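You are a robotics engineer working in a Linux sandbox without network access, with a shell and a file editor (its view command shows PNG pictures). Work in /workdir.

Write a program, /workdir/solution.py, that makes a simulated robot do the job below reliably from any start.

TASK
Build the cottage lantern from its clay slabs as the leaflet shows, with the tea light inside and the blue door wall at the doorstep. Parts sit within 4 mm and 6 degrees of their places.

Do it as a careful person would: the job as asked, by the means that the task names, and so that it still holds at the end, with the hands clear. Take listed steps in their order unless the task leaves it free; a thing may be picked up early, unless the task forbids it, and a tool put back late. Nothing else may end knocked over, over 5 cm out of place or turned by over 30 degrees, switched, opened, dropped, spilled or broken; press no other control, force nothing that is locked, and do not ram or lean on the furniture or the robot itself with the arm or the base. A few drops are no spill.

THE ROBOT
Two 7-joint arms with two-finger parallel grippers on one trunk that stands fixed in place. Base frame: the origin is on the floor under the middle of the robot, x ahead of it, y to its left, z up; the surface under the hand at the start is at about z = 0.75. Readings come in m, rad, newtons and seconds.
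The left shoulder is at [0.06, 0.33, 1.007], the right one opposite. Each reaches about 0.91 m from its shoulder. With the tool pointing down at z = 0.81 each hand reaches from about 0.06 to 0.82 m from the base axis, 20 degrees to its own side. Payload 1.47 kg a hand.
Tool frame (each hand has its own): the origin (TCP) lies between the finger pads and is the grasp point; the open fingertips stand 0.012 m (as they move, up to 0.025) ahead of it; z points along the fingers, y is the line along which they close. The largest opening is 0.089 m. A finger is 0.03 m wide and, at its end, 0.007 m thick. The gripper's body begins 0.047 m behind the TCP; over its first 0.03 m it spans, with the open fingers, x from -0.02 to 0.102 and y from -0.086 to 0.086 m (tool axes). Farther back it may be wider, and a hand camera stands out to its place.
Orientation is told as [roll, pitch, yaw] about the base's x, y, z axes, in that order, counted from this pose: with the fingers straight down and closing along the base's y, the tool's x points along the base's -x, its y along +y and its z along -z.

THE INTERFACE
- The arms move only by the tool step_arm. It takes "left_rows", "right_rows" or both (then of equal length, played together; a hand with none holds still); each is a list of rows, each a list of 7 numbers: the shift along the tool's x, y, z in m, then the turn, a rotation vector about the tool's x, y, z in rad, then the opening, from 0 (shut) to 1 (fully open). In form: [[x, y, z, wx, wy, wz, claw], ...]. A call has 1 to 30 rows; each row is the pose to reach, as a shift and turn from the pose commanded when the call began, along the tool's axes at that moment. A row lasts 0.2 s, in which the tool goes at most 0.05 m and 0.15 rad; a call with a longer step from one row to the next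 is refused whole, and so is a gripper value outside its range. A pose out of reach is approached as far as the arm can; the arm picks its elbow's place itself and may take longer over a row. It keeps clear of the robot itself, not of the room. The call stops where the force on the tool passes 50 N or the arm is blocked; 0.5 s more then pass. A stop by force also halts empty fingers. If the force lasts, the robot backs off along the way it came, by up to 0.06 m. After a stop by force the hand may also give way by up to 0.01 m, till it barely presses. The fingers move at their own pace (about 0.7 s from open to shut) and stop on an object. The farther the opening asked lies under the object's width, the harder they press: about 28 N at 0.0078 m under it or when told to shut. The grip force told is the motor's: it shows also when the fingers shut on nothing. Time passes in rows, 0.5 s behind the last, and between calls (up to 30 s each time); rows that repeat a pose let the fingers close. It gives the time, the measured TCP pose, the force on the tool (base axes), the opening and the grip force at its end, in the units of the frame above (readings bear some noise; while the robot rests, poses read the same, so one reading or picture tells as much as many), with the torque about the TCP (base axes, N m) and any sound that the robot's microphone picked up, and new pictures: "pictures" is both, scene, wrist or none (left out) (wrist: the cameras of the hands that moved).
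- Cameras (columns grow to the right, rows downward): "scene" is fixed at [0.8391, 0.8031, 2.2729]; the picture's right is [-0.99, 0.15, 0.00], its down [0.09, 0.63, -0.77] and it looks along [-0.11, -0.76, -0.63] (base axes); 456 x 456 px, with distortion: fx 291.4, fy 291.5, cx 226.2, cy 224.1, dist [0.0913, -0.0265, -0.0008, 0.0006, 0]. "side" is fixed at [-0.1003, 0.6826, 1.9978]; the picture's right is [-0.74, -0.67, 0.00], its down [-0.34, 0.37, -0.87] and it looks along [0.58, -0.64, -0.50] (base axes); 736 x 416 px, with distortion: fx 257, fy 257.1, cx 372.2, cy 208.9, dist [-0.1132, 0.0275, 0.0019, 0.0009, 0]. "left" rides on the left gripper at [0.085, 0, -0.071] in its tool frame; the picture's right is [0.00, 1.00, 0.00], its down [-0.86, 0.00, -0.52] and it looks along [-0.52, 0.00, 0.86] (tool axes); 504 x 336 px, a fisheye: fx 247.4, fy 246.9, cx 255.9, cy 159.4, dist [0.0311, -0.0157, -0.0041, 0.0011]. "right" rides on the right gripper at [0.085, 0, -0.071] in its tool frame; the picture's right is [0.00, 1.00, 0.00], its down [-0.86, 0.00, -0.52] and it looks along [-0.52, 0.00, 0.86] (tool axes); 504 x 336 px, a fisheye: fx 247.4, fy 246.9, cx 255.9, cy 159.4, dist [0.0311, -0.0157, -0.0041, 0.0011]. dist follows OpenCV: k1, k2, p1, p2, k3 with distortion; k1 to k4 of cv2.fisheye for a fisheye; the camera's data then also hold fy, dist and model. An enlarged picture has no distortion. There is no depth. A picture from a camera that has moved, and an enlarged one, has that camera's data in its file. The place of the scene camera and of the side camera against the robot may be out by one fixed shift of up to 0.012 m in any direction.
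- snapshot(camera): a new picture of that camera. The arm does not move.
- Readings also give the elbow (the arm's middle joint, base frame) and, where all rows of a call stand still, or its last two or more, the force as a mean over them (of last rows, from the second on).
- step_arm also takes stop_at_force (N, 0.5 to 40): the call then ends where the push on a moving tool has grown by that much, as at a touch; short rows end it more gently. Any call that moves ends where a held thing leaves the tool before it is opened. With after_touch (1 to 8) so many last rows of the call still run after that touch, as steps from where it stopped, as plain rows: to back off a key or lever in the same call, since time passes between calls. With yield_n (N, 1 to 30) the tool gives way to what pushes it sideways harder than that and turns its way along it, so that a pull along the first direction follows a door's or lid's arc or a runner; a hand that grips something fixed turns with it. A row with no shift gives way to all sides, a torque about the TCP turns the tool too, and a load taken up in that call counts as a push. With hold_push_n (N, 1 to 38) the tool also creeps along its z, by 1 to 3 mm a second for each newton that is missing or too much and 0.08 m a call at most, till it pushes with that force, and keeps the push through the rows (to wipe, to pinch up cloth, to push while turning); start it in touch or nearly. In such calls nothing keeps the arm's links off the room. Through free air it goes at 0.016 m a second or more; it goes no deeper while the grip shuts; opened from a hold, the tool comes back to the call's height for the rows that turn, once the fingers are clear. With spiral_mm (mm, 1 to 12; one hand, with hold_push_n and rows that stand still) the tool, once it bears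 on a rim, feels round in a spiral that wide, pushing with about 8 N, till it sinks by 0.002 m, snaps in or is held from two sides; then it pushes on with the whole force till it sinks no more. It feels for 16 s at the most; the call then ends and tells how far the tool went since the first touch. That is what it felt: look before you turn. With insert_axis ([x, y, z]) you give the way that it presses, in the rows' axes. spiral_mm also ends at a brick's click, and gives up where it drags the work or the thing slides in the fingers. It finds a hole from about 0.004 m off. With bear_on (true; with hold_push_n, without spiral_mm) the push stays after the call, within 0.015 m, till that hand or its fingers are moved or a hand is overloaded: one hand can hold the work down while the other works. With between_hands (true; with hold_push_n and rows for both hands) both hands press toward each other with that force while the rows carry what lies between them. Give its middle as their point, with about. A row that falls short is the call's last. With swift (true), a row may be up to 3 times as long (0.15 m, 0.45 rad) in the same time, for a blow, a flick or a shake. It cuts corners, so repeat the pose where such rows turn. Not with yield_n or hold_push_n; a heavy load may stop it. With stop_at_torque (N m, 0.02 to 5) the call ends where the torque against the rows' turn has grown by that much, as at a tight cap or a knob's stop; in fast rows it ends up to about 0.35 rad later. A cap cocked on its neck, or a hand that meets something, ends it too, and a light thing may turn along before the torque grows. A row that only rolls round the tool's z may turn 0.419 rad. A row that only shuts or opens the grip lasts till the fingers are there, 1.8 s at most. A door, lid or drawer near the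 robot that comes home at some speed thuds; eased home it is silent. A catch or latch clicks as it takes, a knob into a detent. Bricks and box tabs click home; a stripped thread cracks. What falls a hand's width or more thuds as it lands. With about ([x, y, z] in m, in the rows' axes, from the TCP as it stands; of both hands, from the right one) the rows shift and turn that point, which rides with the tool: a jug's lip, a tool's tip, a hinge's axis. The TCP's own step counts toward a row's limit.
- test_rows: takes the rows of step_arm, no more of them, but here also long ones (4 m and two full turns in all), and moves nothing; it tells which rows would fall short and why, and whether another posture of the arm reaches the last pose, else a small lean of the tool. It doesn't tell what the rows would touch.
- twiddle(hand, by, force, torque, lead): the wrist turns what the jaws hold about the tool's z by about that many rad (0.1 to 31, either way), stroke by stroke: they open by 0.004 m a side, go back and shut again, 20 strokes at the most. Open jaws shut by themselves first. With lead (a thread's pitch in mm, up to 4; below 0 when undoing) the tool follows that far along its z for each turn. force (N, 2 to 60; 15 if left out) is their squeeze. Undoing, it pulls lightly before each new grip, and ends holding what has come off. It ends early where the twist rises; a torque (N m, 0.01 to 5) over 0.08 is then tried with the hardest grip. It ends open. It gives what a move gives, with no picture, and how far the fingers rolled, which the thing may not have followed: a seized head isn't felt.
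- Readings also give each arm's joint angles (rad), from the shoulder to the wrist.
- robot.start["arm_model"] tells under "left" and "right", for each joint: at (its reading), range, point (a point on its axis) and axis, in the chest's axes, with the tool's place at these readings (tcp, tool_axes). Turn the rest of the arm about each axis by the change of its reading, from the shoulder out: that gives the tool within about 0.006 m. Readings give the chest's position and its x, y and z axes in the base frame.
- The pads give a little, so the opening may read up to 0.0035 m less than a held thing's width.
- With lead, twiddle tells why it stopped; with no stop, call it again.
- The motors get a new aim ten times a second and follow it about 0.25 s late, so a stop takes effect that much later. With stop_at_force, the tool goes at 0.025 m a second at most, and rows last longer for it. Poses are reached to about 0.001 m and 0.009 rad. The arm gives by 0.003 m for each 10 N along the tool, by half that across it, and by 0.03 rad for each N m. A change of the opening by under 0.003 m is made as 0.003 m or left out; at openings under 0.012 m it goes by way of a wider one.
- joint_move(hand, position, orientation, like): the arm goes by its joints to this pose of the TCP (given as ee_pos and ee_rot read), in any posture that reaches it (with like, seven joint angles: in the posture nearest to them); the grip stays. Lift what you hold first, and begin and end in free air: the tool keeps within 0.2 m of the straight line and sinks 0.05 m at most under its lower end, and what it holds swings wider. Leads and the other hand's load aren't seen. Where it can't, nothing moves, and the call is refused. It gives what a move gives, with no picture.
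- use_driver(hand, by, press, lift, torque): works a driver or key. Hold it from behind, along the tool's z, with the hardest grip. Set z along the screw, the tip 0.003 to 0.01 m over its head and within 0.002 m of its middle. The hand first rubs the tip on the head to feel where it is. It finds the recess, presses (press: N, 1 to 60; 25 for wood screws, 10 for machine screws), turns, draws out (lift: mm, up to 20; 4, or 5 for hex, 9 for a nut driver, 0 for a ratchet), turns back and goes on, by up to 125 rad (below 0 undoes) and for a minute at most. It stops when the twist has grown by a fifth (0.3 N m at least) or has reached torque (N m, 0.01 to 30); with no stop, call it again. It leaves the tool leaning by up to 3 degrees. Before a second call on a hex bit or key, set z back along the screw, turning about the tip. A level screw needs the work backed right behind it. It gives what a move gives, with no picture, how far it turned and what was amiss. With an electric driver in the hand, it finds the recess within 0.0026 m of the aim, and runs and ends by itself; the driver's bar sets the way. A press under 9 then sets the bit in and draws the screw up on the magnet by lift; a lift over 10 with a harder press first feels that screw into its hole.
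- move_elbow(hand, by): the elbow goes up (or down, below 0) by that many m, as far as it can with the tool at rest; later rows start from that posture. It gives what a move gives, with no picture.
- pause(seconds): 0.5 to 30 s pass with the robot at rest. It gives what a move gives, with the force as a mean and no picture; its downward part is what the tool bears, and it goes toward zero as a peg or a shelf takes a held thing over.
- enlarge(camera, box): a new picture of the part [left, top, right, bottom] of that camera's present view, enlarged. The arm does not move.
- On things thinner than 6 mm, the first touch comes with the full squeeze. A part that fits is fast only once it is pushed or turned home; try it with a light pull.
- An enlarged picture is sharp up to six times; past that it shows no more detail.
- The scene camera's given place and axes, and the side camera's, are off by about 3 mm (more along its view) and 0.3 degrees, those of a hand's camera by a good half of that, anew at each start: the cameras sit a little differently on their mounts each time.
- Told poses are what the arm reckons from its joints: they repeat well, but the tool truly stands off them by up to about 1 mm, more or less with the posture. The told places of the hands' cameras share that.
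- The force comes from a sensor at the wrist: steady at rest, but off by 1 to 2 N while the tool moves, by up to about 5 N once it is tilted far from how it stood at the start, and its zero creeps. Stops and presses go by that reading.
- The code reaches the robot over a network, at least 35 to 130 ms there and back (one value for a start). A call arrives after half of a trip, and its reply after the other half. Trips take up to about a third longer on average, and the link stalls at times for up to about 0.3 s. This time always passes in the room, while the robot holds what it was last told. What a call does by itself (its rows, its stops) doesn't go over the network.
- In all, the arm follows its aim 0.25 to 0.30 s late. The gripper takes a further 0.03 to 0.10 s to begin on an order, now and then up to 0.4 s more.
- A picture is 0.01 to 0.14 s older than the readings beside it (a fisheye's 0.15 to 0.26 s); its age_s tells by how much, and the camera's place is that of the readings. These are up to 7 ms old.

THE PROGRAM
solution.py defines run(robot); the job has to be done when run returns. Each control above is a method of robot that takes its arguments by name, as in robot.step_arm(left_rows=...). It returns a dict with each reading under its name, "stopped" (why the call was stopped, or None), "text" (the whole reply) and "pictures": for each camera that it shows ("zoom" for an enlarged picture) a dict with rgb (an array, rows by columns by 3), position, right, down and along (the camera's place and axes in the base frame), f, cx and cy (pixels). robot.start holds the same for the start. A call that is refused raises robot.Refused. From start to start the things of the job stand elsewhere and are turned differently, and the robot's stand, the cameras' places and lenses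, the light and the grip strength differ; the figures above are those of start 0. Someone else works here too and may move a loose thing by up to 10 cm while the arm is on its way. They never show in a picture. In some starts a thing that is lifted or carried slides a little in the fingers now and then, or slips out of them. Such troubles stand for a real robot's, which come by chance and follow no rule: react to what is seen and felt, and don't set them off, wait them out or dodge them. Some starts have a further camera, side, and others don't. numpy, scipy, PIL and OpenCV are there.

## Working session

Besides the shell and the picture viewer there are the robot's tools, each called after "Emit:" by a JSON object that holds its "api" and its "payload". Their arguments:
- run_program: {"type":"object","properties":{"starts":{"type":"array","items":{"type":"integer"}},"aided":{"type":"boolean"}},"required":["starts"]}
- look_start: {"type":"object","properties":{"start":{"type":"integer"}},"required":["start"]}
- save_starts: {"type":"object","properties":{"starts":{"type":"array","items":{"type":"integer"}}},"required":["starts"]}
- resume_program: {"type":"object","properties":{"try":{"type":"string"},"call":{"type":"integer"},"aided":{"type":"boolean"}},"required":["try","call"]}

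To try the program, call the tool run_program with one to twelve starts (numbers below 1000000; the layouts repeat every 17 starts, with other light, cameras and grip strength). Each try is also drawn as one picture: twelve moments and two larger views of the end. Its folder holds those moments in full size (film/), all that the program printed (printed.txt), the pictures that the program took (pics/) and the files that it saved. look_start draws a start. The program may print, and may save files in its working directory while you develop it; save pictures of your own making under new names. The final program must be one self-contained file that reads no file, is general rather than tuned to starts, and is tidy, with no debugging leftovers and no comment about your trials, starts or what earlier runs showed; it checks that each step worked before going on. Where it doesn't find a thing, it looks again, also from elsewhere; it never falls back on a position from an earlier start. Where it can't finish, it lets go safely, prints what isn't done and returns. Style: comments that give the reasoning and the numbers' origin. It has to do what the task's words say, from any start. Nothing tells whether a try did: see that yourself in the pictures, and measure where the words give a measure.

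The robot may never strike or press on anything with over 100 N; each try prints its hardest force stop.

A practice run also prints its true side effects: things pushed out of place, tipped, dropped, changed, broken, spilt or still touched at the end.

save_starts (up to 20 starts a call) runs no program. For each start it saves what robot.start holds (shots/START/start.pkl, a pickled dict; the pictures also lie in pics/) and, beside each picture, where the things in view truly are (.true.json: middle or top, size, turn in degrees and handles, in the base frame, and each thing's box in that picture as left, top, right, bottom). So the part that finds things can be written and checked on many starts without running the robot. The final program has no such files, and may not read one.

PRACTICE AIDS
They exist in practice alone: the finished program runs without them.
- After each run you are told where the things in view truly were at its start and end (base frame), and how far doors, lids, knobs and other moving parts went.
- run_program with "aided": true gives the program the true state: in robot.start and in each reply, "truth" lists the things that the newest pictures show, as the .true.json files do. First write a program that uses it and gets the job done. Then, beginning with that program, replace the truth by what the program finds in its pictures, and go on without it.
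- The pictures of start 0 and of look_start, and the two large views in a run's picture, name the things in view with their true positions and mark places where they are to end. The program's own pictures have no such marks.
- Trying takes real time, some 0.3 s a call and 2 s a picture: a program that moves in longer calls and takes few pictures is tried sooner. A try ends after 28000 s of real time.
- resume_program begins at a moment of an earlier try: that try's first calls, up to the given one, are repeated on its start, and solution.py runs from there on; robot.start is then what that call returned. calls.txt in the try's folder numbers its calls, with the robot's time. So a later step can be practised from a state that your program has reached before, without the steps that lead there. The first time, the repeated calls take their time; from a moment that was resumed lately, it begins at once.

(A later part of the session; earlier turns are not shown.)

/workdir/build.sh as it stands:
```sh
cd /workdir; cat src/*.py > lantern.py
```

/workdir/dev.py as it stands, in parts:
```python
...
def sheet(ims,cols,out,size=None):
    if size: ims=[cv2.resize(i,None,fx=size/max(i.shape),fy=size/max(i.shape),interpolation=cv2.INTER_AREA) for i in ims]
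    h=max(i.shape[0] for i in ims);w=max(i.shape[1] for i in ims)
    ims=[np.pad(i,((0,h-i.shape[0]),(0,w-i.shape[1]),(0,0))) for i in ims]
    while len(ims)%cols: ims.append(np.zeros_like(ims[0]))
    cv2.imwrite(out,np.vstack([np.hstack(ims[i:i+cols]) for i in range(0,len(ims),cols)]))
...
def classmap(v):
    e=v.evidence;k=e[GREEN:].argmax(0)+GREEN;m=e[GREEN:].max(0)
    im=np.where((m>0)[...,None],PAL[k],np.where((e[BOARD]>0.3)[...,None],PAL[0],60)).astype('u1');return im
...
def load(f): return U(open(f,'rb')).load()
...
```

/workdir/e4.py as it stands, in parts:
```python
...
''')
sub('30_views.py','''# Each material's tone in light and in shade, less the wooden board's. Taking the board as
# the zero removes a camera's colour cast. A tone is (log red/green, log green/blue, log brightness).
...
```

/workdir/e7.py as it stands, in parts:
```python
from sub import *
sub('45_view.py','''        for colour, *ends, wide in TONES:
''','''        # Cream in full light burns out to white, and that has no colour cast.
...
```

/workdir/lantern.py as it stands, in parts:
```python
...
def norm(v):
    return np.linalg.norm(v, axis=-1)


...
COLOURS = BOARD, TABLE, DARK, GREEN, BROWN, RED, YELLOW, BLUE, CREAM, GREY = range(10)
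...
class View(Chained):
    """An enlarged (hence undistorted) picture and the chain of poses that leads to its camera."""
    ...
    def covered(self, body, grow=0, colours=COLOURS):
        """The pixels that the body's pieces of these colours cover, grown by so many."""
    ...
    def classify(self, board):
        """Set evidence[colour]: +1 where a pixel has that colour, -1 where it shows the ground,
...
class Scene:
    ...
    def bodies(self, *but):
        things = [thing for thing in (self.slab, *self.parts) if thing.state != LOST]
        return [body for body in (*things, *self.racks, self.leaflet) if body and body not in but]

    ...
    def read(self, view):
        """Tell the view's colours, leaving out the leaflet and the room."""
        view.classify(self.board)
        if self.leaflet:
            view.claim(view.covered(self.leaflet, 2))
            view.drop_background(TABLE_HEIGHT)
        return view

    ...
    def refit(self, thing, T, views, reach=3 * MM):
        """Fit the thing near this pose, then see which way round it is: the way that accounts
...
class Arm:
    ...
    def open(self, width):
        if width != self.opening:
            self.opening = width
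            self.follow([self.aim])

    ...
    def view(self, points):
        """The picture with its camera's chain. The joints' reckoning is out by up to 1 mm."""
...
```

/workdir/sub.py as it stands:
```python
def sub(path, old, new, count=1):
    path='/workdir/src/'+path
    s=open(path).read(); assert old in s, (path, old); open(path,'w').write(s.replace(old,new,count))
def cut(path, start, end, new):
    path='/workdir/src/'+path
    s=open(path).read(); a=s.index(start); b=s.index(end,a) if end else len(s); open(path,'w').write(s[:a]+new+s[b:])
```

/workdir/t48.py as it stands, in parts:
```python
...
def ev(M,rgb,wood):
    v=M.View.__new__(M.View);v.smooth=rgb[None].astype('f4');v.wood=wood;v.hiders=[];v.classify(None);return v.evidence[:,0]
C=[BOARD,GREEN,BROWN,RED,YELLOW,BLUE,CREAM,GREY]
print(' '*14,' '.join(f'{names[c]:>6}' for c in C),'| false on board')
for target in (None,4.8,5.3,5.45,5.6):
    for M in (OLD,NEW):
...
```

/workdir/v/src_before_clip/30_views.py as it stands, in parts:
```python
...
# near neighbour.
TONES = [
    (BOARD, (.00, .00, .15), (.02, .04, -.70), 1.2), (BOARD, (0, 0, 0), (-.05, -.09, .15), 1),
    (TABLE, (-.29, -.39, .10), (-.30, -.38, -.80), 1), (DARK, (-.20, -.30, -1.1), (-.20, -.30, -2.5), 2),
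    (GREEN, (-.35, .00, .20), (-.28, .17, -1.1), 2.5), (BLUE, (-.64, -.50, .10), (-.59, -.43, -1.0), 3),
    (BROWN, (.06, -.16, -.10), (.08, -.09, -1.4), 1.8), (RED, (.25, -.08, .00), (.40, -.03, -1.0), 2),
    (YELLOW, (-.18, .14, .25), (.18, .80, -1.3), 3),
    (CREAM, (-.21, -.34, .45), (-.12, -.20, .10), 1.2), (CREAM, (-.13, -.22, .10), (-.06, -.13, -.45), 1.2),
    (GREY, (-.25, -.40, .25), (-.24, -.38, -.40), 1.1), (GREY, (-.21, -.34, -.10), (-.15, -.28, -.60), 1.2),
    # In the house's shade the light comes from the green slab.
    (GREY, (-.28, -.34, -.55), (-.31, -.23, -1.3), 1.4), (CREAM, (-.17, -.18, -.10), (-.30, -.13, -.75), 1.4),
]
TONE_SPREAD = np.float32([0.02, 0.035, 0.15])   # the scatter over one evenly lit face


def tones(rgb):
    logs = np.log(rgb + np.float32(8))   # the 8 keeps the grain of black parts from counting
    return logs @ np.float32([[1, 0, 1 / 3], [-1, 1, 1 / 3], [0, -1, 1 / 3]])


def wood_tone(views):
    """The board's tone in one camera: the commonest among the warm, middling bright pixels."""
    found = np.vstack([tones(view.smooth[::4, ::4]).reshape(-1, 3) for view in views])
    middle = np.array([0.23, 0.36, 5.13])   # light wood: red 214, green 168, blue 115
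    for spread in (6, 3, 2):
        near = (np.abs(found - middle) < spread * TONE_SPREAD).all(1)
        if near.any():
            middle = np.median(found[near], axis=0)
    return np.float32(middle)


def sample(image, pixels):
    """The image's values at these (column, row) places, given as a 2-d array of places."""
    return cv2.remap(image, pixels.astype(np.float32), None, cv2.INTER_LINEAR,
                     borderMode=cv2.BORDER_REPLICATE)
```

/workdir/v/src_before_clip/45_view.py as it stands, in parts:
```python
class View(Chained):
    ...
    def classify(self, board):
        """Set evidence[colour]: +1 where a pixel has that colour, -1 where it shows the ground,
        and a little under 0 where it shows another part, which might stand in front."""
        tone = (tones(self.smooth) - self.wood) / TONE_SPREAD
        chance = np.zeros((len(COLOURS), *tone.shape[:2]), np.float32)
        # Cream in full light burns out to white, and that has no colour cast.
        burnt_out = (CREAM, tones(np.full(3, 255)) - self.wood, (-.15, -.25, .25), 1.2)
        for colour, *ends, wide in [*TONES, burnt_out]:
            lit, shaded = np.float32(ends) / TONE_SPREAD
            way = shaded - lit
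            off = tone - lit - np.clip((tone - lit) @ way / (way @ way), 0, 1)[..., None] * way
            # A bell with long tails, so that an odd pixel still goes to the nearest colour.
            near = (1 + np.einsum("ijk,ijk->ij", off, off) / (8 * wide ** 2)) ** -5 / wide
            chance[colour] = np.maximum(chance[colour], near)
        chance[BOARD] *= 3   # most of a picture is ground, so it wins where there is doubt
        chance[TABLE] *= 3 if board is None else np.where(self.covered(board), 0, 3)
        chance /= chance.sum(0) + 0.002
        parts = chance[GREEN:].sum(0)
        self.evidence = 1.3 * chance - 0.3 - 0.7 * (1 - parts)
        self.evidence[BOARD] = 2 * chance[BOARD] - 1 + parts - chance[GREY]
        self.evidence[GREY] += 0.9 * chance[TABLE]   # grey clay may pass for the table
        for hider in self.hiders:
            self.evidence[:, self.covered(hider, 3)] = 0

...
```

```bash
cd /workdir; python3 - <<'E'
from sub import *
cut('30_views.py','TONES = [','def sample(','''TONES = [
    (BOARD, (.00, .00, .20), (.02, .04, -.70), 1.2), (BOARD, (0, 0, 0), (-.06, -.11, .20), 1),
    (TABLE, (-.29, -.39, .10), (-.30, -.38, -.80), 1), (DARK, (-.20, -.30, -1.1), (-.20, -.30, -2.5), 2),
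    (GREEN, (-.35, -.01, .28), (-.28, .17, -1.1), 2.5), (BLUE, (-.65, -.51, .20), (-.59, -.43, -1.0), 3),
    (BROWN, (.06, -.16, -.05), (.08, -.09, -1.4), 1.8), (RED, (.23, -.09, .15), (.40, -.03, -1.0), 2),
    (YELLOW, (-.18, .14, .25), (.18, .80, -1.3), 3),
    (CREAM, (-.23, -.38, .70), (-.12, -.20, .10), 1.2), (CREAM, (-.13, -.22, .10), (-.06, -.13, -.45), 1.2),
    (GREY, (-.25, -.40, .35), (-.24, -.38, -.40), 1.1), (GREY, (-.21, -.34, -.10), (-.15, -.28, -.60), 1.2),
    # In the house's shade the light comes from the green slab.
    (GREY, (-.28, -.34, -.55), (-.31, -.23, -1.3), 1.4), (CREAM, (-.17, -.18, -.10), (-.30, -.13, -.75), 1.4),
]
TONE_SPREAD = np.float32([0.02, 0.035, 0.15])   # the scatter over one evenly lit face
TO_TONE = np.float32([[1, 0, 1 / 3], [-1, 1, 1 / 3], [0, -1, 1 / 3]])   # from the logs of red, green, blue
GRAIN = np.float32(8)   # added to each channel, it keeps the grain of black parts from counting


def tones(rgb):
    return np.log(rgb + GRAIN) @ TO_TONE


def excess(tone):
    """How far each channel of this tone lies over what a picture can hold (log)."""
    return tone @ np.linalg.inv(TO_TONE) - np.log(254 + GRAIN)


def burnt(tone):
    """The tone as a picture shows it: a channel that burns out changes the hue."""
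    return tone - np.maximum(excess(tone), 0) @ TO_TONE


def shadings(wood):
    """The straight pieces of each material's way from light to shade, as a camera with this
    tone of wood shows it. The way bends wherever a channel stops burning out."""
    for colour, *ends, wide in TONES:
        lit, shaded = np.float32(ends) + wood
        bends = np.unique(np.clip([0, 1, *(excess(lit) / (excess(lit) - excess(shaded)))], 0, 1))
        nodes = np.float32(burnt(lit + np.outer(bends, shaded - lit)) / TONE_SPREAD)
        yield from ((colour, start, end - start, wide) for start, end in zip(nodes, nodes[1:]))


def wood_tone(views):
    """The board's tone in one camera, as it would be if it didn't burn out: the one that makes
    the most pixels board or table. The table is darker, and still shows the cast then."""
    found = np.vstack([tones(view.smooth[::16, ::16]).reshape(-1, 3) for view in views])
    wood = np.array([0.23, 0.36, 5.13])   # light wood: red 214, green 168, blue 115
    steps = np.array(list(itertools.product(range(-3, 4), repeat=3))) * TONE_SPREAD
    for stride in (2, 0.7, 0.25):
        woods, score = wood + stride * steps, 0
        for ground in ((0, 0, 0), (-.29, -.39, -.15)):
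            off = (found - burnt(woods + ground)[:, None]) / TONE_SPREAD
            score += np.exp(-0.5 * (off ** 2).sum(2) / max(stride, 1) ** 2).sum(1)
        wood = woods[score.argmax()]
    return np.float32(wood)


''')
cut('45_view.py','        tone = (tones(self.smooth) - self.wood)','            # A bell','''        tone = tones(self.smooth) / TONE_SPREAD
        chance = np.zeros((len(COLOURS), *tone.shape[:2]), np.float32)
        for colour, start, way, wide in shadings(self.wood):
            off = tone - start - np.clip((tone - start) @ way / (way @ way + 1e-6), 0, 1)[..., None] * way
''')
E
sh build.sh; OMP_NUM_THREADS=2 python3 t48.py
```

```text
                board  green  brown    red yellow   blue  cream   grey | false on board
None  old mean   0.98   0.92   0.87   0.96   0.78   0.67   0.81   0.55 | [0. 0. 0. 0. 0. 0. 0.] wood err [0. 0. 0.]
           min   0.97   0.86   0.79   0.87   0.65   0.46   0.54   0.43
None  new mean   0.98   0.91   0.84   0.97   0.78   0.67   0.78   0.57 | [0. 0. 0. 0. 0. 0. 0.] wood err [0.01 0.02 0.05]
           min   0.97   0.86   0.70   0.93   0.65   0.46   0.47   0.45
4.8   old mean   0.98   0.92   0.87   0.96   0.77   0.66   0.81   0.57 | [0. 0. 0. 0. 0. 0. 0.] wood err [0. 0. 0.]
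           min   0.97   0.86   0.80   0.90   0.65   0.46   0.40   0.49
4.8   new mean   0.98   0.92   0.87   0.97   0.77   0.65   0.76   0.59 | [0. 0. 0. 0. 0. 0. 0.] wood err [0.01 0.02 0.04]
           min   0.98   0.86   0.76   0.91   0.65   0.46  -0.08   0.49
5.3   old mean   0.83   0.74   0.83   0.50   0.73   0.67   0.58   0.42 | [0.   0.   0.   0.1  0.   0.03 0.  ] wood err [0.07 0.   0.07]
           min   0.68   0.56   0.42   0.24   0.56   0.47   0.20   0.17
5.3   new mean   0.82   0.65   0.49   0.76   0.61   0.64   0.23   0.38 | [0.01 0.1  0.   0.   0.   0.   0.  ] wood err [0.13 0.2  0.75]
           min  -0.09  -0.33  -0.17  -0.03  -0.16   0.22  -0.60  -0.40
5.45  old mean   0.29   0.02   0.67  -0.18   0.65   0.60   0.62   0.20 | [0.03 0.01 0.   0.6  0.   0.08 0.  ] wood err [0.15 0.01 0.19]
           min   0.18  -0.23  -0.08  -0.38   0.42   0.08   0.26  -0.39
5.45  new mean   0.50  -0.32   0.22   0.21   0.32   0.67  -0.21   0.00 | [0.03 0.16 0.02 0.1  0.   0.01 0.  ] wood err [0.14 0.35 0.8 ]
           min  -0.04  -0.51  -0.69  -0.65  -0.20   0.40  -0.62  -0.41
5.6   old mean   0.05  -0.13   0.24  -0.50   0.60   0.19   0.70  -0.07 | [0.   0.   0.   0.73 0.   0.26 0.  ] wood err [0.14 0.1  0.28]
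           min   0.02  -0.22  -0.28  -0.62   0.38  -0.44   0.51  -0.29
5.6   new mean   0.20  -0.54  -0.12  -0.32   0.12   0.63  -0.60  -0.35 | [0.03 0.08 0.01 0.27 0.   0.   0.  ] wood err [0.13 0.34 0.59]
           min   0.00  -0.58  -0.72  -0.67  -0.42   0.44  -0.65  -0.40
```

```bash
cd /workdir; cat > t49.py <<'E'
from dev import *
R=pickle.load(open('v/lab.pkl','rb'))[::3]
class Fake: pass
for target in (5.3,5.5):
  E=[]
  for r,cam,wood,rgb,lab in R:
    g=np.exp(target-wood[2]);vs=[]
    if r=='022_start21': g=1
    for v in load(f'v/sv_{r}.pkl')[1][4*cam:4*cam+4]: f=Fake();f.smooth=np.minimum(v.smooth*g,254.5).astype('f4');vs.append(f)
    t=time.time();w=wood_tone(vs);e=w-tones((np.exp(wood@np.linalg.inv(TO_TONE))-8)*g);E.append(e)
    if (abs(e)>[.025,.04,.1]).any(): print(target,r,cam,w,e)
  print(target,np.median(E,0),np.std(E,0),time.time()-t)
E
OMP_NUM_THREADS=2 python3 t49.py
```

```text
5.3 025_start101 1 [0.24 0.59 6.03] [-0.01  0.19  0.75]
5.3 025_start303 1 [0.22 0.35 5.43] [-0.   -0.03  0.14]
5.3 025_start808 0 [0.27 0.58 6.03] [0.03 0.18 0.75]
5.3 026_start1700 1 [0.35 0.52 6.03] [0.09 0.12 0.75]
5.3 [-0.01 -0.02  0.01] [0.02 0.06 0.24] 0.2595245838165283
5.5 020_start1 0 [0.27 0.56 6.03] [0.12 0.24 0.55]
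5.5 020_start10 1 [0.21 0.12 5.77] [-0.01 -0.27  0.29]
5.5 020_start2 0 [0.32 0.54 6.03] [0.1  0.15 0.55]
5.5 020_start8 1 [0.22 0.13 5.73] [ 0.01 -0.22  0.24]
5.5 021_start12 0 [0.22 0.14 5.73] [ 0.   -0.2   0.24]
5.5 021_start13 1 [0.2  0.14 5.73] [-0.   -0.23  0.25]
5.5 021_start15 0 [0.22 0.15 5.73] [-0.01 -0.22  0.25]
5.5 021_start16 1 [0.19 0.12 5.73] [-0.01 -0.26  0.25]
5.5 022_start17 0 [0.29 0.05 6.16] [ 0.05 -0.34  0.68]
5.5 022_start30 0 [0.22 0.08 5.73] [-0.01 -0.28  0.25]
5.5 023_start17 1 [0.22 0.14 5.73] [-0.01 -0.24  0.25]
5.5 023_start28 0 [0.25 0.05 6.16] [ 0.04 -0.31  0.68]
5.5 023_start31 1 [0.2  0.13 5.73] [-0.   -0.24  0.25]
5.5 024_start20 0 [0.27 0.56 6.03] [0.01 0.17 0.56]
5.5 025_start101 1 [0.41 0.6  6.46] [0.15 0.2  0.98]
5.5 025_start202 0 [0.22 0.14 5.73] [-0.01 -0.23  0.25]
5.5 025_start303 1 [0.22 0.15 5.73] [-0.01 -0.23  0.25]
5.5 025_start505 0 [0.29 0.38 4.63] [ 0.07  0.02 -0.85]
5.5 025_start606 1 [0.19 0.09 5.73] [-0.01 -0.27  0.25]
5.5 025_start808 0 [0.3  0.55 6.03] [0.06 0.15 0.55]
5.5 025_start909 1 [0.21 0.13 5.73] [-0.   -0.23  0.25]
5.5 026_start11906 0 [0.22 0.3  5.84] [-0.   -0.1   0.35]
5.5 026_start1700 1 [0.41 0.6  6.46] [0.15 0.2  0.98]
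5.5 026_start5102 0 [0.34 0.53 6.03] [0.1  0.11 0.55]
5.5 026_start6803 1 [0.19 0.15 5.73] [-0.01 -0.24  0.25]
5.5 [-0.   -0.23  0.25] [0.05 0.19 0.33] 0.2589728832244873
```

```bash
cd /workdir; python3 - <<'E'
from sub import *
cut('30_views.py','def wood_tone(','def sample(','''def wood_tone(views):
    """The board's tone in one camera, as it would be if it didn't burn out: the one with which
    both board and table get the most pixels. The table is darker, and still shows the cast then."""
    pixels = np.vstack([view.smooth[::16, ::16].reshape(-1, 3) for view in views])
    found = tones(pixels[pixels[:, 2] < 250])   # white could be anything that has burnt out
    wood = np.array([0.23, 0.36, 5.13])   # light wood: red 214, green 168, blue 115
    steps = np.array(list(itertools.product(range(-3, 4), repeat=3))) * TONE_SPREAD
    for stride in ([2, 1.5, 1], 0.6, 0.2):
        woods, score = wood + stride * steps, 1
        for ground in ((0, 0, 0), (-.29, -.39, -.15)):
            off = (found - burnt(woods + ground)[:, None]) / TONE_SPREAD
            score *= np.exp(-0.5 * (off ** 2).sum(2)).sum(1)
        wood = woods[score.argmax()]
    return np.float32(wood)


''')
E
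sh build.sh; sed -i 's/(5.3,5.5)/(4.75,5.0,5.3,5.5,5.6)/;s/\[::3\]/[::2]/' t49.py; OMP_NUM_THREADS=2 python3 t49.py
```

```text
4.75 022_start21 0 [0.15 0.31 5.52] [-0.01  0.04  0.16]
4.75 [-0.   -0.01 -0.02] [0.   0.01 0.03] 0.24967074394226074
5.0 022_start21 0 [0.15 0.31 5.52] [-0.01  0.04  0.16]
5.0 [-0.01 -0.01 -0.02] [0.   0.01 0.03] 0.24969744682312012
5.3 022_start21 0 [0.15 0.31 5.52] [-0.01  0.04  0.16]
5.3 [-0.01 -0.01 -0.04] [0.   0.01 0.04] 0.23252010345458984
5.5 022_start21 0 [0.15 0.31 5.52] [-0.01  0.04  0.16]
5.5 024_start19 0 [0.29 0.5  5.61] [0.07 0.09 0.14]
5.5 026_start5102 0 [0.22 0.38 5.52] [-0.02 -0.04  0.04]
5.5 [-0.01 -0.03  0.04] [0.01 0.02 0.02] 0.22942018508911133
5.6 022_start21 0 [0.15 0.31 5.52] [-0.01  0.04  0.16]
5.6 023_start31 0 [0.19 0.33 5.55] [-0.02 -0.04 -0.02]
5.6 024_start19 0 [0.2  0.37 5.55] [-0.02 -0.04 -0.02]
5.6 024_start20 0 [0.24 0.35 5.55] [-0.02 -0.04 -0.02]
5.6 025_start606 0 [0.24 0.37 5.55] [-0.02 -0.04 -0.02]
5.6 026_start5102 0 [0.22 0.38 5.55] [-0.02 -0.04 -0.02]
5.6 [-0.02 -0.03 -0.  ] [0.   0.01 0.03] 0.22212839126586914
```

```bash
cd /workdir; python3 - <<'E'
from sub import *
sub('30_views.py','((0, 0, 0), (-.29, -.39, -.15))','((0, 0, 0), (-.295, -.405, -.15))')
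E
sh build.sh; sed -i 's/(None,4.8,5.3,5.45,5.6)/(None,5.3,5.45,5.55)/' t48.py; OMP_NUM_THREADS=2 python3 t48.py
```

```text
                board  green  brown    red yellow   blue  cream   grey | false on board
None  old mean   0.98   0.92   0.87   0.96   0.78   0.67   0.81   0.55 | [0. 0. 0. 0. 0. 0. 0.] wood err [0. 0. 0.]
           min   0.97   0.86   0.79   0.87   0.65   0.46   0.54   0.43
None  new mean   0.98   0.92   0.85   0.97   0.77   0.67   0.78   0.58 | [0. 0. 0. 0. 0. 0. 0.] wood err [0.01 0.01 0.05]
           min   0.97   0.86   0.73   0.93   0.65   0.46   0.51   0.44
5.3   old mean   0.83   0.74   0.83   0.50   0.73   0.67   0.58   0.42 | [0.   0.   0.   0.1  0.   0.03 0.  ] wood err [0.07 0.   0.07]
           min   0.68   0.56   0.42   0.24   0.56   0.47   0.20   0.17
5.3   new mean   0.92   0.77   0.59   0.83   0.69   0.67   0.33   0.48 | [0.01 0.   0.   0.   0.   0.   0.  ] wood err [0.01 0.01 0.07]
           min   0.87   0.58   0.37   0.54   0.44   0.46   0.11   0.35
5.45  old mean   0.29   0.02   0.67  -0.18   0.65   0.60   0.62   0.20 | [0.03 0.01 0.   0.6  0.   0.08 0.  ] wood err [0.15 0.01 0.19]
           min   0.18  -0.23  -0.08  -0.38   0.42   0.08   0.26  -0.39
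5.45  new mean   0.82  -0.27   0.51   0.52   0.44   0.73   0.05   0.25 | [0.   0.   0.01 0.   0.   0.   0.  ] wood err [0.02 0.02 0.09]
           min   0.79  -0.45   0.23   0.29   0.21   0.50  -0.44   0.10
5.55  old mean   0.09  -0.09   0.42  -0.48   0.62   0.36   0.68   0.04 | [0.01 0.   0.   0.74 0.   0.18 0.  ] wood err [0.14 0.1  0.25]
           min   0.05  -0.22  -0.20  -0.62   0.42  -0.38   0.39  -0.31
5.55  new mean   0.75  -0.40   0.39   0.25   0.34   0.72  -0.46   0.02 | [0. 0. 0. 0. 0. 0. 0.] wood err [0.02 0.03 0.08]
           min   0.71  -0.51   0.08   0.04   0.14   0.50  -0.59  -0.18
```

```bash
cd /workdir; python3 - <<'E'
s=open('t48.py').read()
s=s.replace("v.classify(None)","v.covered=lambda b:np.ones((1,len(rgb)),bool);v.classify(1)")
open('t48.py','w').write(s)
E
OMP_NUM_THREADS=2 python3 t48.py; cat > t43.py <<'E'
from dev import *
ims=[]
for a in sys.argv[1:]:
    r,I=a.split(':');_,views=load(f'v/sv_{r}.pkl');sc=load(f'v/sc_{r}.pkl')
    for h in (views[:4],views[4:]):
        w=wood_tone(h)
        for v in h: v.wood=w;sc.read(v)
    for k in map(int,I): ims.append(np.vstack([views[k].smooth[...,::-1].astype('u1'),classmap(views[k])]))
sheet(ims,3,'v/a.png',1000)
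E
python3 t43.py 022_start21:023
```

```text
                board  green  brown    red yellow   blue  cream   grey | false on board
None  old mean   0.98   0.92   0.87   0.96   0.78   0.72   0.83   0.64 | [0. 0. 0. 0. 0. 0. 0.] wood err [0. 0. 0.]
           min   0.97   0.86   0.79   0.87   0.65   0.51   0.65   0.49
None  new mean   0.98   0.92   0.85   0.97   0.77   0.71   0.79   0.65 | [0. 0. 0. 0. 0. 0. 0.] wood err [0.01 0.01 0.05]
           min   0.97   0.86   0.73   0.93   0.65   0.50   0.59   0.51
5.3   old mean   0.83   0.74   0.83   0.50   0.73   0.72   0.63   0.48 | [0.   0.   0.   0.1  0.   0.03 0.  ] wood err [0.07 0.   0.07]
           min   0.68   0.56   0.42   0.24   0.56   0.54   0.39   0.17
5.3   new mean   0.92   0.77   0.59   0.83   0.69   0.71   0.37   0.53 | [0.01 0.   0.   0.   0.   0.   0.  ] wood err [0.01 0.01 0.07]
           min   0.87   0.58   0.37   0.54   0.44   0.50   0.30   0.39
5.45  old mean   0.29   0.02   0.67  -0.18   0.65   0.64   0.65   0.24 | [0.03 0.01 0.   0.6  0.   0.08 0.  ] wood err [0.15 0.01 0.19]
           min   0.18  -0.23  -0.08  -0.38   0.42   0.20   0.35  -0.39
5.45  new mean   0.82  -0.27   0.51   0.52   0.45   0.77   0.16   0.29 | [0.   0.   0.01 0.   0.   0.   0.  ] wood err [0.02 0.02 0.09]
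           min   0.79  -0.44   0.23   0.29   0.22   0.53  -0.09   0.16
5.55  old mean   0.09  -0.09   0.42  -0.48   0.62   0.43   0.70   0.06 | [0.01 0.   0.   0.74 0.   0.18 0.  ] wood err [0.14 0.1  0.25]
           min   0.05  -0.22  -0.20  -0.62   0.42  -0.11   0.42  -0.31
5.55  new mean   0.75  -0.35   0.39   0.25   0.36   0.77  -0.12   0.07 | [0. 0. 0. 0. 0. 0. 0.] wood err [0.02 0.03 0.08]
           min   0.72  -0.47   0.08   0.04   0.16   0.54  -0.45  -0.24
```

View /workdir/v/a.png

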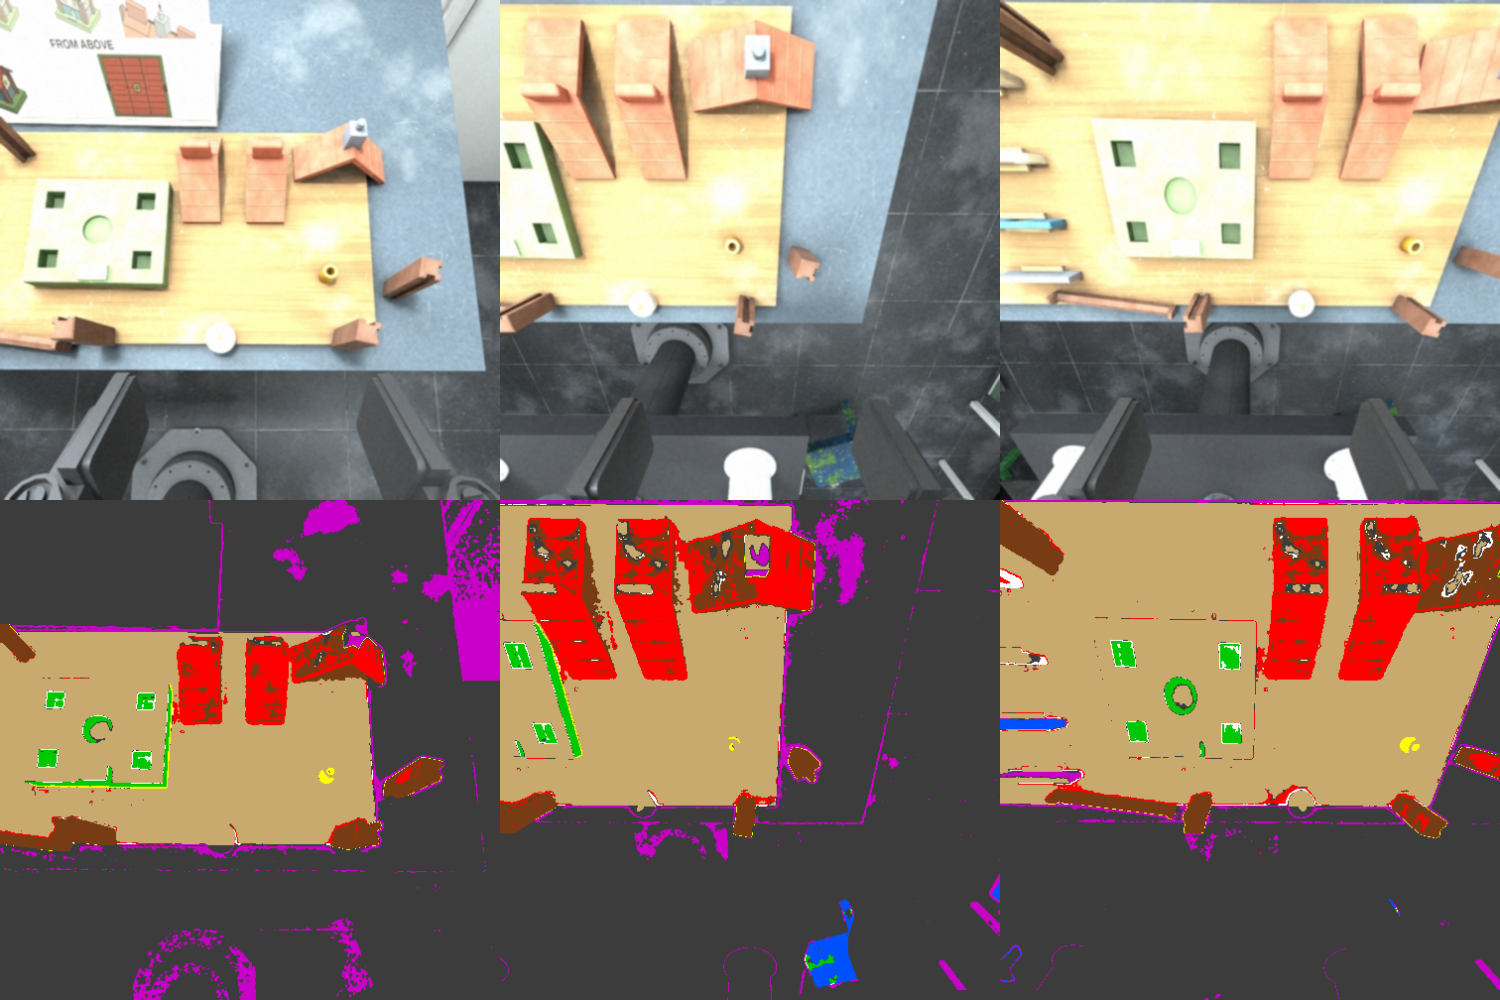

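```bash
cd /workdir; python3 - <<'E'
from sub import *
cut('30_views.py','TONES = [','def sample(','''TONES = [
    (BOARD, (.00, .00, .15), (.02, .04, -.70), 1.2), (BOARD, (0, 0, 0), (-.05, -.09, .15), 1),
    (TABLE, (-.29, -.39, .10), (-.30, -.38, -.80), 1), (DARK, (-.20, -.30, -1.1), (-.20, -.30, -2.5), 2),
    (GREEN, (-.35, .00, .20), (-.28, .17, -1.1), 2.5), (BLUE, (-.64, -.50, .10), (-.59, -.43, -1.0), 3),
    (BROWN, (.06, -.16, -.10), (.08, -.09, -1.4), 1.8), (RED, (.25, -.08, .00), (.40, -.03, -1.0), 2),
    (YELLOW, (-.18, .14, .25), (.18, .80, -1.3), 3),
    (CREAM, (-.22, -.37, .60), (-.12, -.20, .10), 1.2), (CREAM, (-.13, -.22, .10), (-.06, -.13, -.45), 1.2),
    (GREY, (-.25, -.40, .25), (-.24, -.38, -.40), 1.1), (GREY, (-.21, -.34, -.10), (-.15, -.28, -.60), 1.2),
    # In the house's shade the light comes from the green slab.
    (GREY, (-.28, -.34, -.55), (-.31, -.23, -1.3), 1.4), (CREAM, (-.17, -.18, -.10), (-.30, -.13, -.75), 1.4),
]
TONE_SPREAD = np.float32([0.02, 0.035, 0.15])   # the scatter over one evenly lit face
TO_TONE = np.float32([[1, 0, 1 / 3], [-1, 1, 1 / 3], [0, -1, 1 / 3]])   # from the logs of red, green, blue
GRAIN = np.float32(8)   # added to each channel, it keeps the grain of black parts from counting
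BURNT = 249             # a channel that reads this much may be any brighter in truth
STEP = 3                # channel values that are this near share an entry in a palette


def tones(rgb):
    return np.log(rgb + GRAIN) @ TO_TONE


def wood_tone(views):
    """The board's tone in one camera, as it would be if it didn't burn out: the one with which
    both board and table get the most pixels. The table is darker, and still shows the cast then."""
    pixels = np.vstack([view.smooth[::16, ::16].reshape(-1, 3) for view in views])
    found = tones(np.minimum(pixels[pixels[:, 2] < BURNT], BURNT))   # white could be anything
    wood = np.array([0.23, 0.36, 5.13])   # light wood: red 214, green 168, blue 115
    steps = np.array(list(itertools.product(range(-3, 4), repeat=3))) * TONE_SPREAD
    for stride in ([2, 1.5, 1], 0.6, 0.2):
        woods, score = wood + stride * steps, 1
        for ground in ((0, 0, 0), (-.295, -.405, -.15)):
            shown = np.minimum((woods + ground) @ np.linalg.inv(TO_TONE), np.log(BURNT + GRAIN)) @ TO_TONE
            score *= np.exp(-0.5 * norm((found - shown[:, None]) / TONE_SPREAD) ** 2).sum(1)
        wood = woods[score.argmax()]
    return np.float32(wood)


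def palette(wood):
    """How well each colour explains each (red, green, blue) in a camera with this tone of wood.
    A channel's last entry sums up all the values that burn out, to three times the limit."""
    levels = np.float32(np.r_[STEP / 2:BURNT:STEP, np.geomspace(BURNT, 3 * BURNT, 45)])
    tone = (tones(np.stack(np.meshgrid(levels, levels, levels, indexing="ij"), -1)) - wood) / TONE_SPREAD
    chance = np.zeros((len(COLOURS), *tone.shape[:3]), np.float32)
    for colour, *ends, wide in TONES:
        lit, shaded = np.float32(ends) / TONE_SPREAD
        way = shaded - lit
        off = tone - lit - np.clip((tone - lit) @ way / (way @ way), 0, 1)[..., None] * way
        # A bell with long tails, so that an odd pixel still goes to the nearest colour.
        near = (1 + np.einsum("...k,...k", off, off) / (8 * wide ** 2)) ** -5 / wide
        chance[colour] = np.maximum(chance[colour], near)
    for axis in (1, 2, 3):
        chance = np.add.reduceat(chance, np.arange(BURNT // STEP + 1), axis)
    return chance


''')
cut('45_view.py','        tone = tones(self.smooth) / TONE','        chance[BOARD] *= 3','''        red, green, blue = (np.minimum(self.smooth, BURNT) // STEP).astype(int).transpose(2, 0, 1)
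        chance = palette(tuple(self.wood))[:, red, green, blue]
''')
sub('30_views.py','def palette(wood):','@lru_cache(2)\ndef palette(wood):')
sub('30_views.py','-1)) - wood) / TONE_SPREAD','-1)) - np.float32(wood)) / TONE_SPREAD')
E
sh build.sh; python3 -c "
from dev import *
t=time.time();p=palette((.2,.3,5.1));print(p.shape,p.dtype,time.time()-t)
v=load('v/sv_022_start21.pkl')[1][0];v.classify(None);t=time.time();v.classify(None);print(time.time()-t,v.evidence.flags.c_contiguous)"
sed -i 's/\[::2\]/[::4]/' t48.py; OMP_NUM_THREADS=2 python3 t48.py;python3 t43.py 022_start21:023
```

```text
(10, 84, 84, 84) float32 1.0853235721588135
0.02680492401123047 False
                board  green  brown    red yellow   blue  cream   grey | false on board
None  old mean   0.98   0.92   0.86   0.95   0.76   0.71   0.81   0.62 | [0. 0. 0. 0. 0. 0. 0.] wood err [0. 0. 0.]
           min   0.97   0.86   0.79   0.87   0.65   0.51   0.65   0.49
None  new mean   0.98   0.91   0.84   0.96   0.75   0.70   0.61   0.64 | [0. 0. 0. 0. 0. 0. 0.] wood err [0.01 0.01 0.05]
           min   0.96   0.86   0.75   0.93   0.65   0.51   0.32   0.56
5.3   old mean   0.82   0.73   0.82   0.48   0.70   0.70   0.62   0.47 | [0.   0.   0.   0.11 0.   0.03 0.  ] wood err [0.06 0.   0.07]
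           min   0.68   0.61   0.46   0.24   0.56   0.54   0.39   0.22
5.3   new mean   0.88   0.73   0.81   0.82   0.71   0.71   0.17   0.53 | [0. 0. 0. 0. 0. 0. 0.] wood err [0.01 0.01 0.1 ]
           min   0.81   0.39   0.63   0.54   0.55   0.52   0.10   0.42
5.45  old mean   0.31   0.00   0.59  -0.16   0.63   0.62   0.66   0.19 | [0.02 0.01 0.   0.57 0.   0.09 0.  ] wood err [0.15 0.01 0.18]
           min   0.18  -0.23  -0.08  -0.38   0.42   0.21   0.35  -0.39
5.45  new mean   0.70  -0.04   0.74   0.48   0.60   0.73   0.03   0.38 | [0.   0.   0.   0.07 0.   0.   0.  ] wood err [0.02 0.02 0.07]
           min   0.64  -0.15   0.52   0.17   0.44   0.53  -0.07   0.22
5.55  old mean   0.09  -0.10   0.36  -0.48   0.60   0.41   0.69   0.05 | [0.02 0.   0.   0.72 0.   0.19 0.  ] wood err [0.14 0.09 0.24]
           min   0.06  -0.22  -0.19  -0.62   0.42  -0.05   0.49  -0.31
5.55  new mean   0.51  -0.11   0.61   0.21   0.54   0.73  -0.04   0.29 | [0.   0.   0.   0.15 0.   0.   0.  ] wood err [0.02 0.03 0.03]
           min   0.48  -0.16   0.36   0.02   0.38   0.54  -0.08   0.15
```

View /workdir/v/a.png

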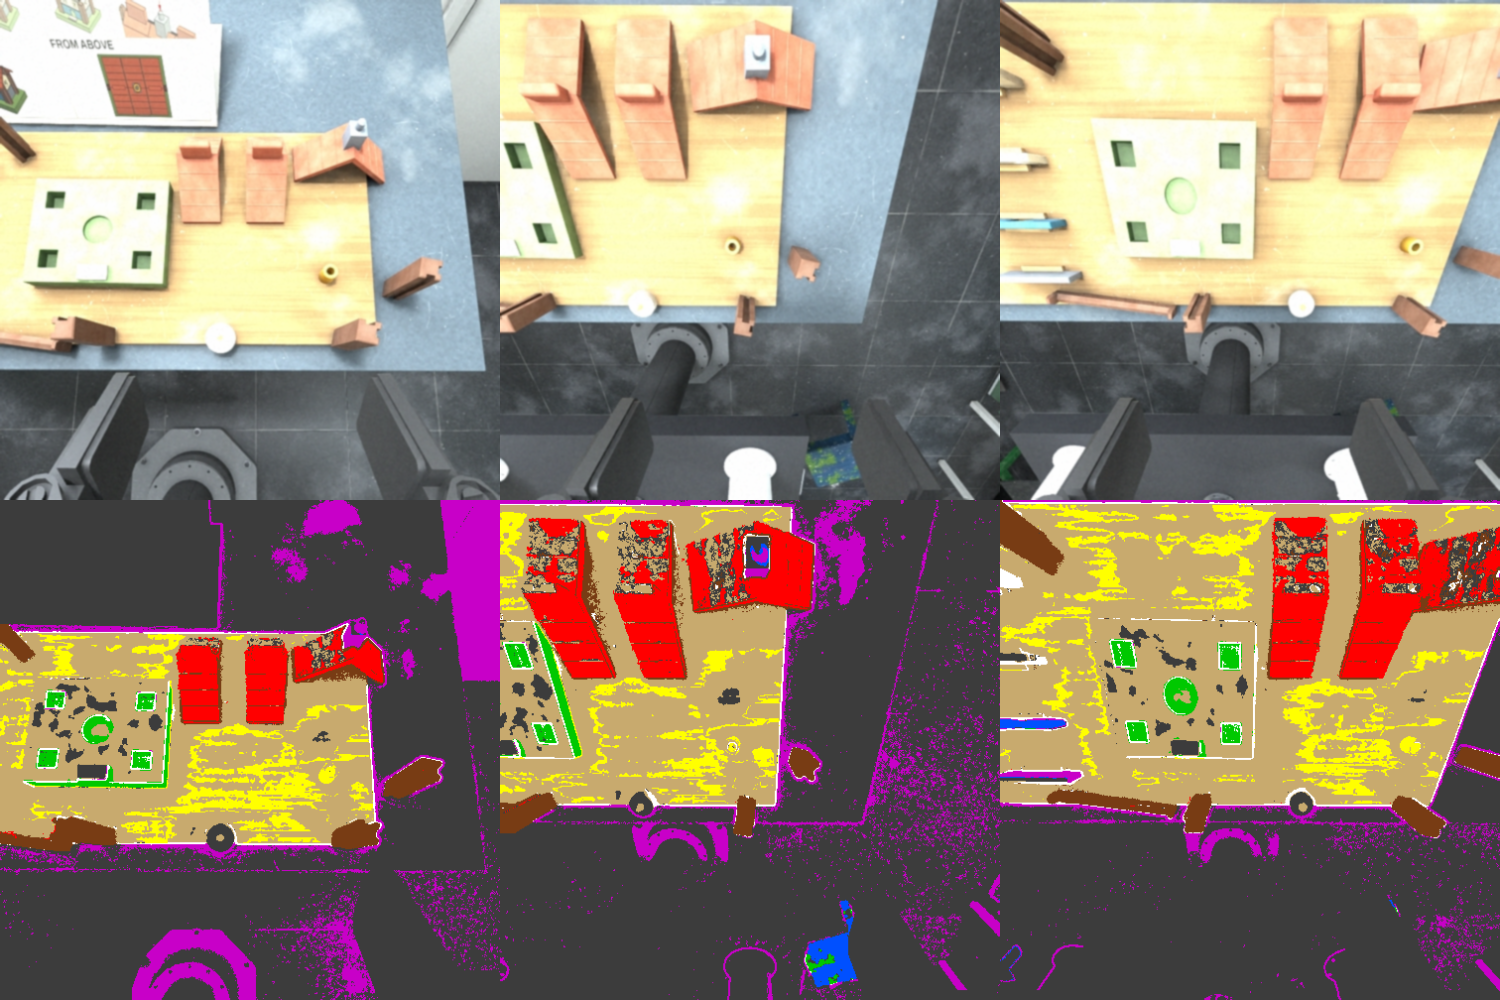

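```bash
cd /workdir; cat > t50.py <<'E'
"""variants of the palette on labelled pixels"""
from dev import *
import lantern as L
R0=pickle.load(open('v/lab.pkl','rb'));names='board table dark green brown red yellow blue cream grey'.split()
R=[r for r in R0 if r[0]!='022_start21'][::9];R21=[r for r in R0 if r[0]=='022_start21'][0]
C=[BOARD,GREEN,BROWN,RED,YELLOW,BLUE,CREAM,GREY]
def make(up=1,power=1,hueonly=True,TN=TONES):
    def palette(wood):
        levels = np.float32(np.r_[STEP / 2:BURNT:STEP, np.geomspace(BURNT, 3 * BURNT, 45)])
        tone = (tones(np.stack(np.meshgrid(levels, levels, levels, indexing="ij"), -1)) - np.float32(wood)) / TONE_SPREAD
        chance = np.zeros((len(COLOURS), *tone.shape[:3]), np.float32)
        for colour, *ends, wide in TN:
            lit, shaded = np.float32(ends) / TONE_SPREAD
            way = shaded - lit
            off = tone - lit - np.clip((tone - lit) @ way / (way @ way), 0, 1)[..., None] * way
            if hueonly: off[...,2]*=np.where(off[...,2]>0,np.float32(wide*up),1)
            near = (1 + np.einsum("...k,...k", off, off) / (8 * wide ** 2)) ** -5 / wide**power
            chance[colour] = np.maximum(chance[colour], near)
        for axis in (1, 2, 3): chance = np.add.reduceat(chance, np.arange(BURNT // STEP + 1), axis)
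        return chance
    return palette
def ev(rgb,wood):
    v=View.__new__(View);v.smooth=rgb[None].astype('f4');v.wood=wood;v.hiders=[];v.covered=lambda b:np.ones((1,len(rgb)),bool);v.classify(1);return v.evidence[:,0]
def test(label):
    for target in (None,5.3,5.5,21):
        A=[];F=[]
        for r,cam,wood,rgb,lab in ([R21] if target==21 else R):
            g=1 if target in(None,21) else np.exp(target-wood[2])
            w=np.float32([.15,.31,5.52]) if target==21 else tones((np.exp(wood@np.linalg.inv(TO_TONE))-8)*g)
            e=ev(np.minimum(rgb*g,254.5),w)
            A.append([e[c,lab==c].mean() if (lab==c).any() else np.nan for c in C]);F.append([e[c,lab==BOARD].mean() for c in (GREEN,RED,YELLOW,CREAM)])
        print(f'{label:12}{str(target):5}',' '.join(f'{x:6.2f}' for x in np.nanmean(A,0)),'|',np.mean(F,0),flush=True)
if __name__=='__main__':
    print(' '*17,' '.join(f'{names[c]:>6}' for c in C),'| on board: green red yellow cream')
    for k in (dict(up=1),dict(up=2),dict(up=2,power=2),dict(up=3)):
        L.palette=make(**k);test(' '.join(f'{a[0]}{b}' for a,b in k.items()))
E
OMP_NUM_THREADS=2 python3 t50.py 2>&1 | grep -v Warn
```

```text
                   board  green  brown    red yellow   blue  cream   grey | on board: green red yellow cream
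u1          None    0.98   0.92   0.86   0.96   0.71   0.66   0.70   0.67 | [-0.99 -0.98 -0.98 -0.98]
u1          5.3     0.92   0.79   0.86   0.84   0.71   0.68   0.51   0.58 | [-0.94 -0.88 -0.93 -0.94]
u1          5.5     0.67  -0.13   0.75   0.33   0.54   0.74   0.21   0.36 | [-0.71 -0.67 -0.55 -0.75]
  print(f'{label:12}{str(target):5}',' '.join(f'{x:6.2f}' for x in np.nanmean(A,0)),'|',np.mean(F,0),flush=True)
u1          21      0.53  -0.20   0.81    nan  -0.43   0.57   0.10   0.36 | [-0.66 -0.43 -0.47 -0.66]
u2          None    0.99   0.92   0.85   0.89   0.46   0.53   0.74   0.63 | [-0.99 -0.99 -0.99 -0.99]
u2          5.3     0.95   0.82   0.84   0.80   0.59   0.59   0.64   0.56 | [-0.97 -0.94 -0.95 -0.96]
u2          5.5     0.72  -0.07   0.74   0.28   0.49   0.67   0.36   0.39 | [-0.76 -0.75 -0.58 -0.79]
u2          21      0.58  -0.17   0.79    nan  -0.45   0.36   0.31   0.35 | [-0.7  -0.49 -0.51 -0.7 ]
u2 p2       None    0.99   0.89   0.81   0.83   0.30   0.45   0.73   0.64 | [-0.99 -0.99 -0.99 -0.99]
u2 p2       5.3     0.97   0.78   0.80   0.77   0.43   0.52   0.64   0.56 | [-0.98 -0.97 -0.97 -0.98]
u2 p2       5.5     0.85  -0.24   0.70   0.16   0.33   0.62   0.38   0.41 | [-0.87 -0.86 -0.78 -0.87]
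u2 p2       21      0.69  -0.32   0.75    nan  -0.68   0.24   0.35   0.36 | [-0.79 -0.61 -0.7  -0.78]
u3          None    0.99   0.91   0.81   0.69   0.28   0.44   0.72   0.60 | [-0.99 -0.99 -0.99 -0.99]
u3          5.3     0.96   0.83   0.80   0.76   0.46   0.53   0.67   0.53 | [-0.97 -0.96 -0.95 -0.97]
u3          5.5     0.74  -0.01   0.70   0.25   0.43   0.62   0.40   0.39 | [-0.78 -0.77 -0.58 -0.8 ]
u3          21      0.59  -0.14   0.75    nan  -0.43   0.20   0.41   0.33 | [-0.72 -0.52 -0.52 -0.71]
```

```bash
cd /workdir; cat > t51.py <<'E'
"""is the exposure the same in close looks as in the survey? board brightness per look"""
from dev import *
for r in sys.argv[1:]:
    o=[]
    for f in sorted(glob.glob(f'runs/{r}/*line.pkl')+glob.glob(f'runs/{r}/*refit.pkl')):
        d=load(f);sc=d[0];v=d[1] if 'line' in f else d[2][0]
        b=v.covered(sc.board)
        for x in [*sc.bodies(),*v.hiders]: b&=~v.covered(x,6)
        if b.sum()>3000: o.append(np.percentile(np.log(v.smooth[b][:,2]+8),70)-(v.wood@np.linalg.inv(TO_TONE))[2])
    print(r,len(o),np.percentile(o,[0,10,50,90,100]))
E
python3 t51.py 027_start1010 027_start10205 021_start8 020_start1 024_start19
```

```text
027_start1010 65 [-0.24 -0.07  0.02  0.11  0.14]Traceback (most recent call last):
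  File "/workdir/t51.py", line 10, in <module>
    print(r,len(o),np.percentile(o,[0,10,50,90,100]))
                   ~~~~~~~~~~~~~^^^^^^^^^^^^^^^^^^^^
    return _quantile_unchecked(
        a, q, axis, out, overwrite_input, method, keepdims, weights)
    return _ureduce(a,
                    func=_quantile_ureduce_func,
    ...<5 lines>...
                    overwrite_input=overwrite_input,
                    method=method)
    r = func(a, **kwargs)
    result = _quantile(arr,
                       quantiles=q,
    ...<2 lines>...
                       out=out,
                       weights=wgt)
    slices_having_nans = np.isnan(arr[-1, ...])
                                  ~~~^^^^^^^^^
IndexError: index -1 is out of bounds for axis 0 with size 0
```

```bash
cd /workdir; python3 - <<'E'
s=open('t50.py').read()
s=s.replace("def make(up=1,power=1,hueonly=True,TN=TONES):","def make(sig=.05,back=.0,power=1,TN=TONES):")
s=s.replace("            if hueonly: off[...,2]*=np.where(off[...,2]>0,np.float32(wide*up),1)\n","")
s=s.replace("            chance[colour] = np.max","            over=np.maximum((tone[...,2]-lit[2]*0-max(lit[2],shaded[2]))*.15+back,0)*burnt;near=near*np.exp(-over/sig)\n            chance[colour] = np.max")
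s=s.replace("        chance = np.zeros((len(COLOURS), *tone.shape[:3])","        B=levels>=BURNT;burnt=B[:,None,None]|B[:,None]|B\n        chance = np.zeros((len(COLOURS), *tone.shape[:3])")
s=s.replace("(dict(up=1),dict(up=2),dict(up=2,power=2),dict(up=3))","(dict(sig=.05,back=0,TN=T2),dict(sig=.05,back=.1,TN=T2),dict(sig=.03,back=.05,TN=T2),dict(sig=.08,back=.15,TN=T2))").replace("for a,b in k.items())","for a,b in k.items() if a!='TN')")
s=s.replace("if __name__","T2=[(c,{RED:(.24,-.08,.12),GREEN:(-.35,0,.25),BLUE:(-.64,-.5,.2)}.get(c,a) if a[2]!=.25 or c!=GREY else (-.25,-.4,.3),b,w) for c,a,b,w in TONES]\nif __name__")
open('t50.py','w').write(s)
E
OMP_NUM_THREADS=2 python3 t50.py 2>&1 | grep -v "Warn\|print"
```

```text
                   board  green  brown    red yellow   blue  cream   grey | on board: green red yellow cream
s0.05 b0    None    0.98   0.92   0.87   0.97   0.76   0.72   0.76   0.65 | [-0.98 -0.98 -0.98 -0.98]
s0.05 b0    5.3     0.90   0.86   0.86   0.92   0.74   0.73   0.73   0.55 | [-0.93 -0.85 -0.91 -0.92]
s0.05 b0    5.5     0.61   0.13   0.74   0.41   0.57   0.77   0.49   0.37 | [-0.63 -0.59 -0.48 -0.7 ]
s0.05 b0    21      0.48  -0.02   0.80    nan  -0.34   0.67   0.44   0.36 | [-0.6  -0.35 -0.41 -0.62]
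s0.05 b0.1  None    0.97   0.92   0.87   0.97   0.76   0.72   0.76   0.64 | [-0.98 -0.98 -0.98 -0.98]
s0.05 b0.1  5.3     0.92   0.83   0.86   0.90   0.74   0.73   0.79   0.52 | [-0.94 -0.92 -0.9  -0.92]
s0.05 b0.1  5.5     0.61   0.26   0.68   0.40   0.57   0.76   0.59   0.36 | [-0.59 -0.65 -0.49 -0.7 ]
s0.05 b0.1  21      0.50   0.18   0.76    nan  -0.29   0.67   0.63   0.37 | [-0.6  -0.4  -0.43 -0.63]
s0.03 b0.05 None    0.97   0.92   0.87   0.97   0.76   0.72   0.76   0.64 | [-0.98 -0.98 -0.97 -0.98]
s0.03 b0.05 5.3     0.92   0.85   0.86   0.92   0.75   0.73   0.79   0.53 | [-0.94 -0.91 -0.9  -0.92]
s0.03 b0.05 5.5     0.62   0.28   0.70   0.41   0.56   0.76   0.57   0.37 | [-0.61 -0.63 -0.49 -0.7 ]
s0.03 b0.05 21      0.49   0.18   0.77    nan  -0.30   0.67   0.60   0.37 | [-0.6  -0.38 -0.43 -0.62]
s0.08 b0.15 None    0.97   0.92   0.87   0.97   0.76   0.72   0.76   0.64 | [-0.98 -0.98 -0.98 -0.98]
s0.08 b0.15 5.3     0.91   0.82   0.86   0.89   0.74   0.73   0.78   0.52 | [-0.94 -0.91 -0.9  -0.92]
s0.08 b0.15 5.5     0.60   0.18   0.68   0.39   0.58   0.76   0.59   0.35 | [-0.57 -0.64 -0.46 -0.68]
s0.08 b0.15 21      0.51   0.11   0.76    nan  -0.30   0.67   0.63   0.36 | [-0.6  -0.41 -0.43 -0.63]
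```

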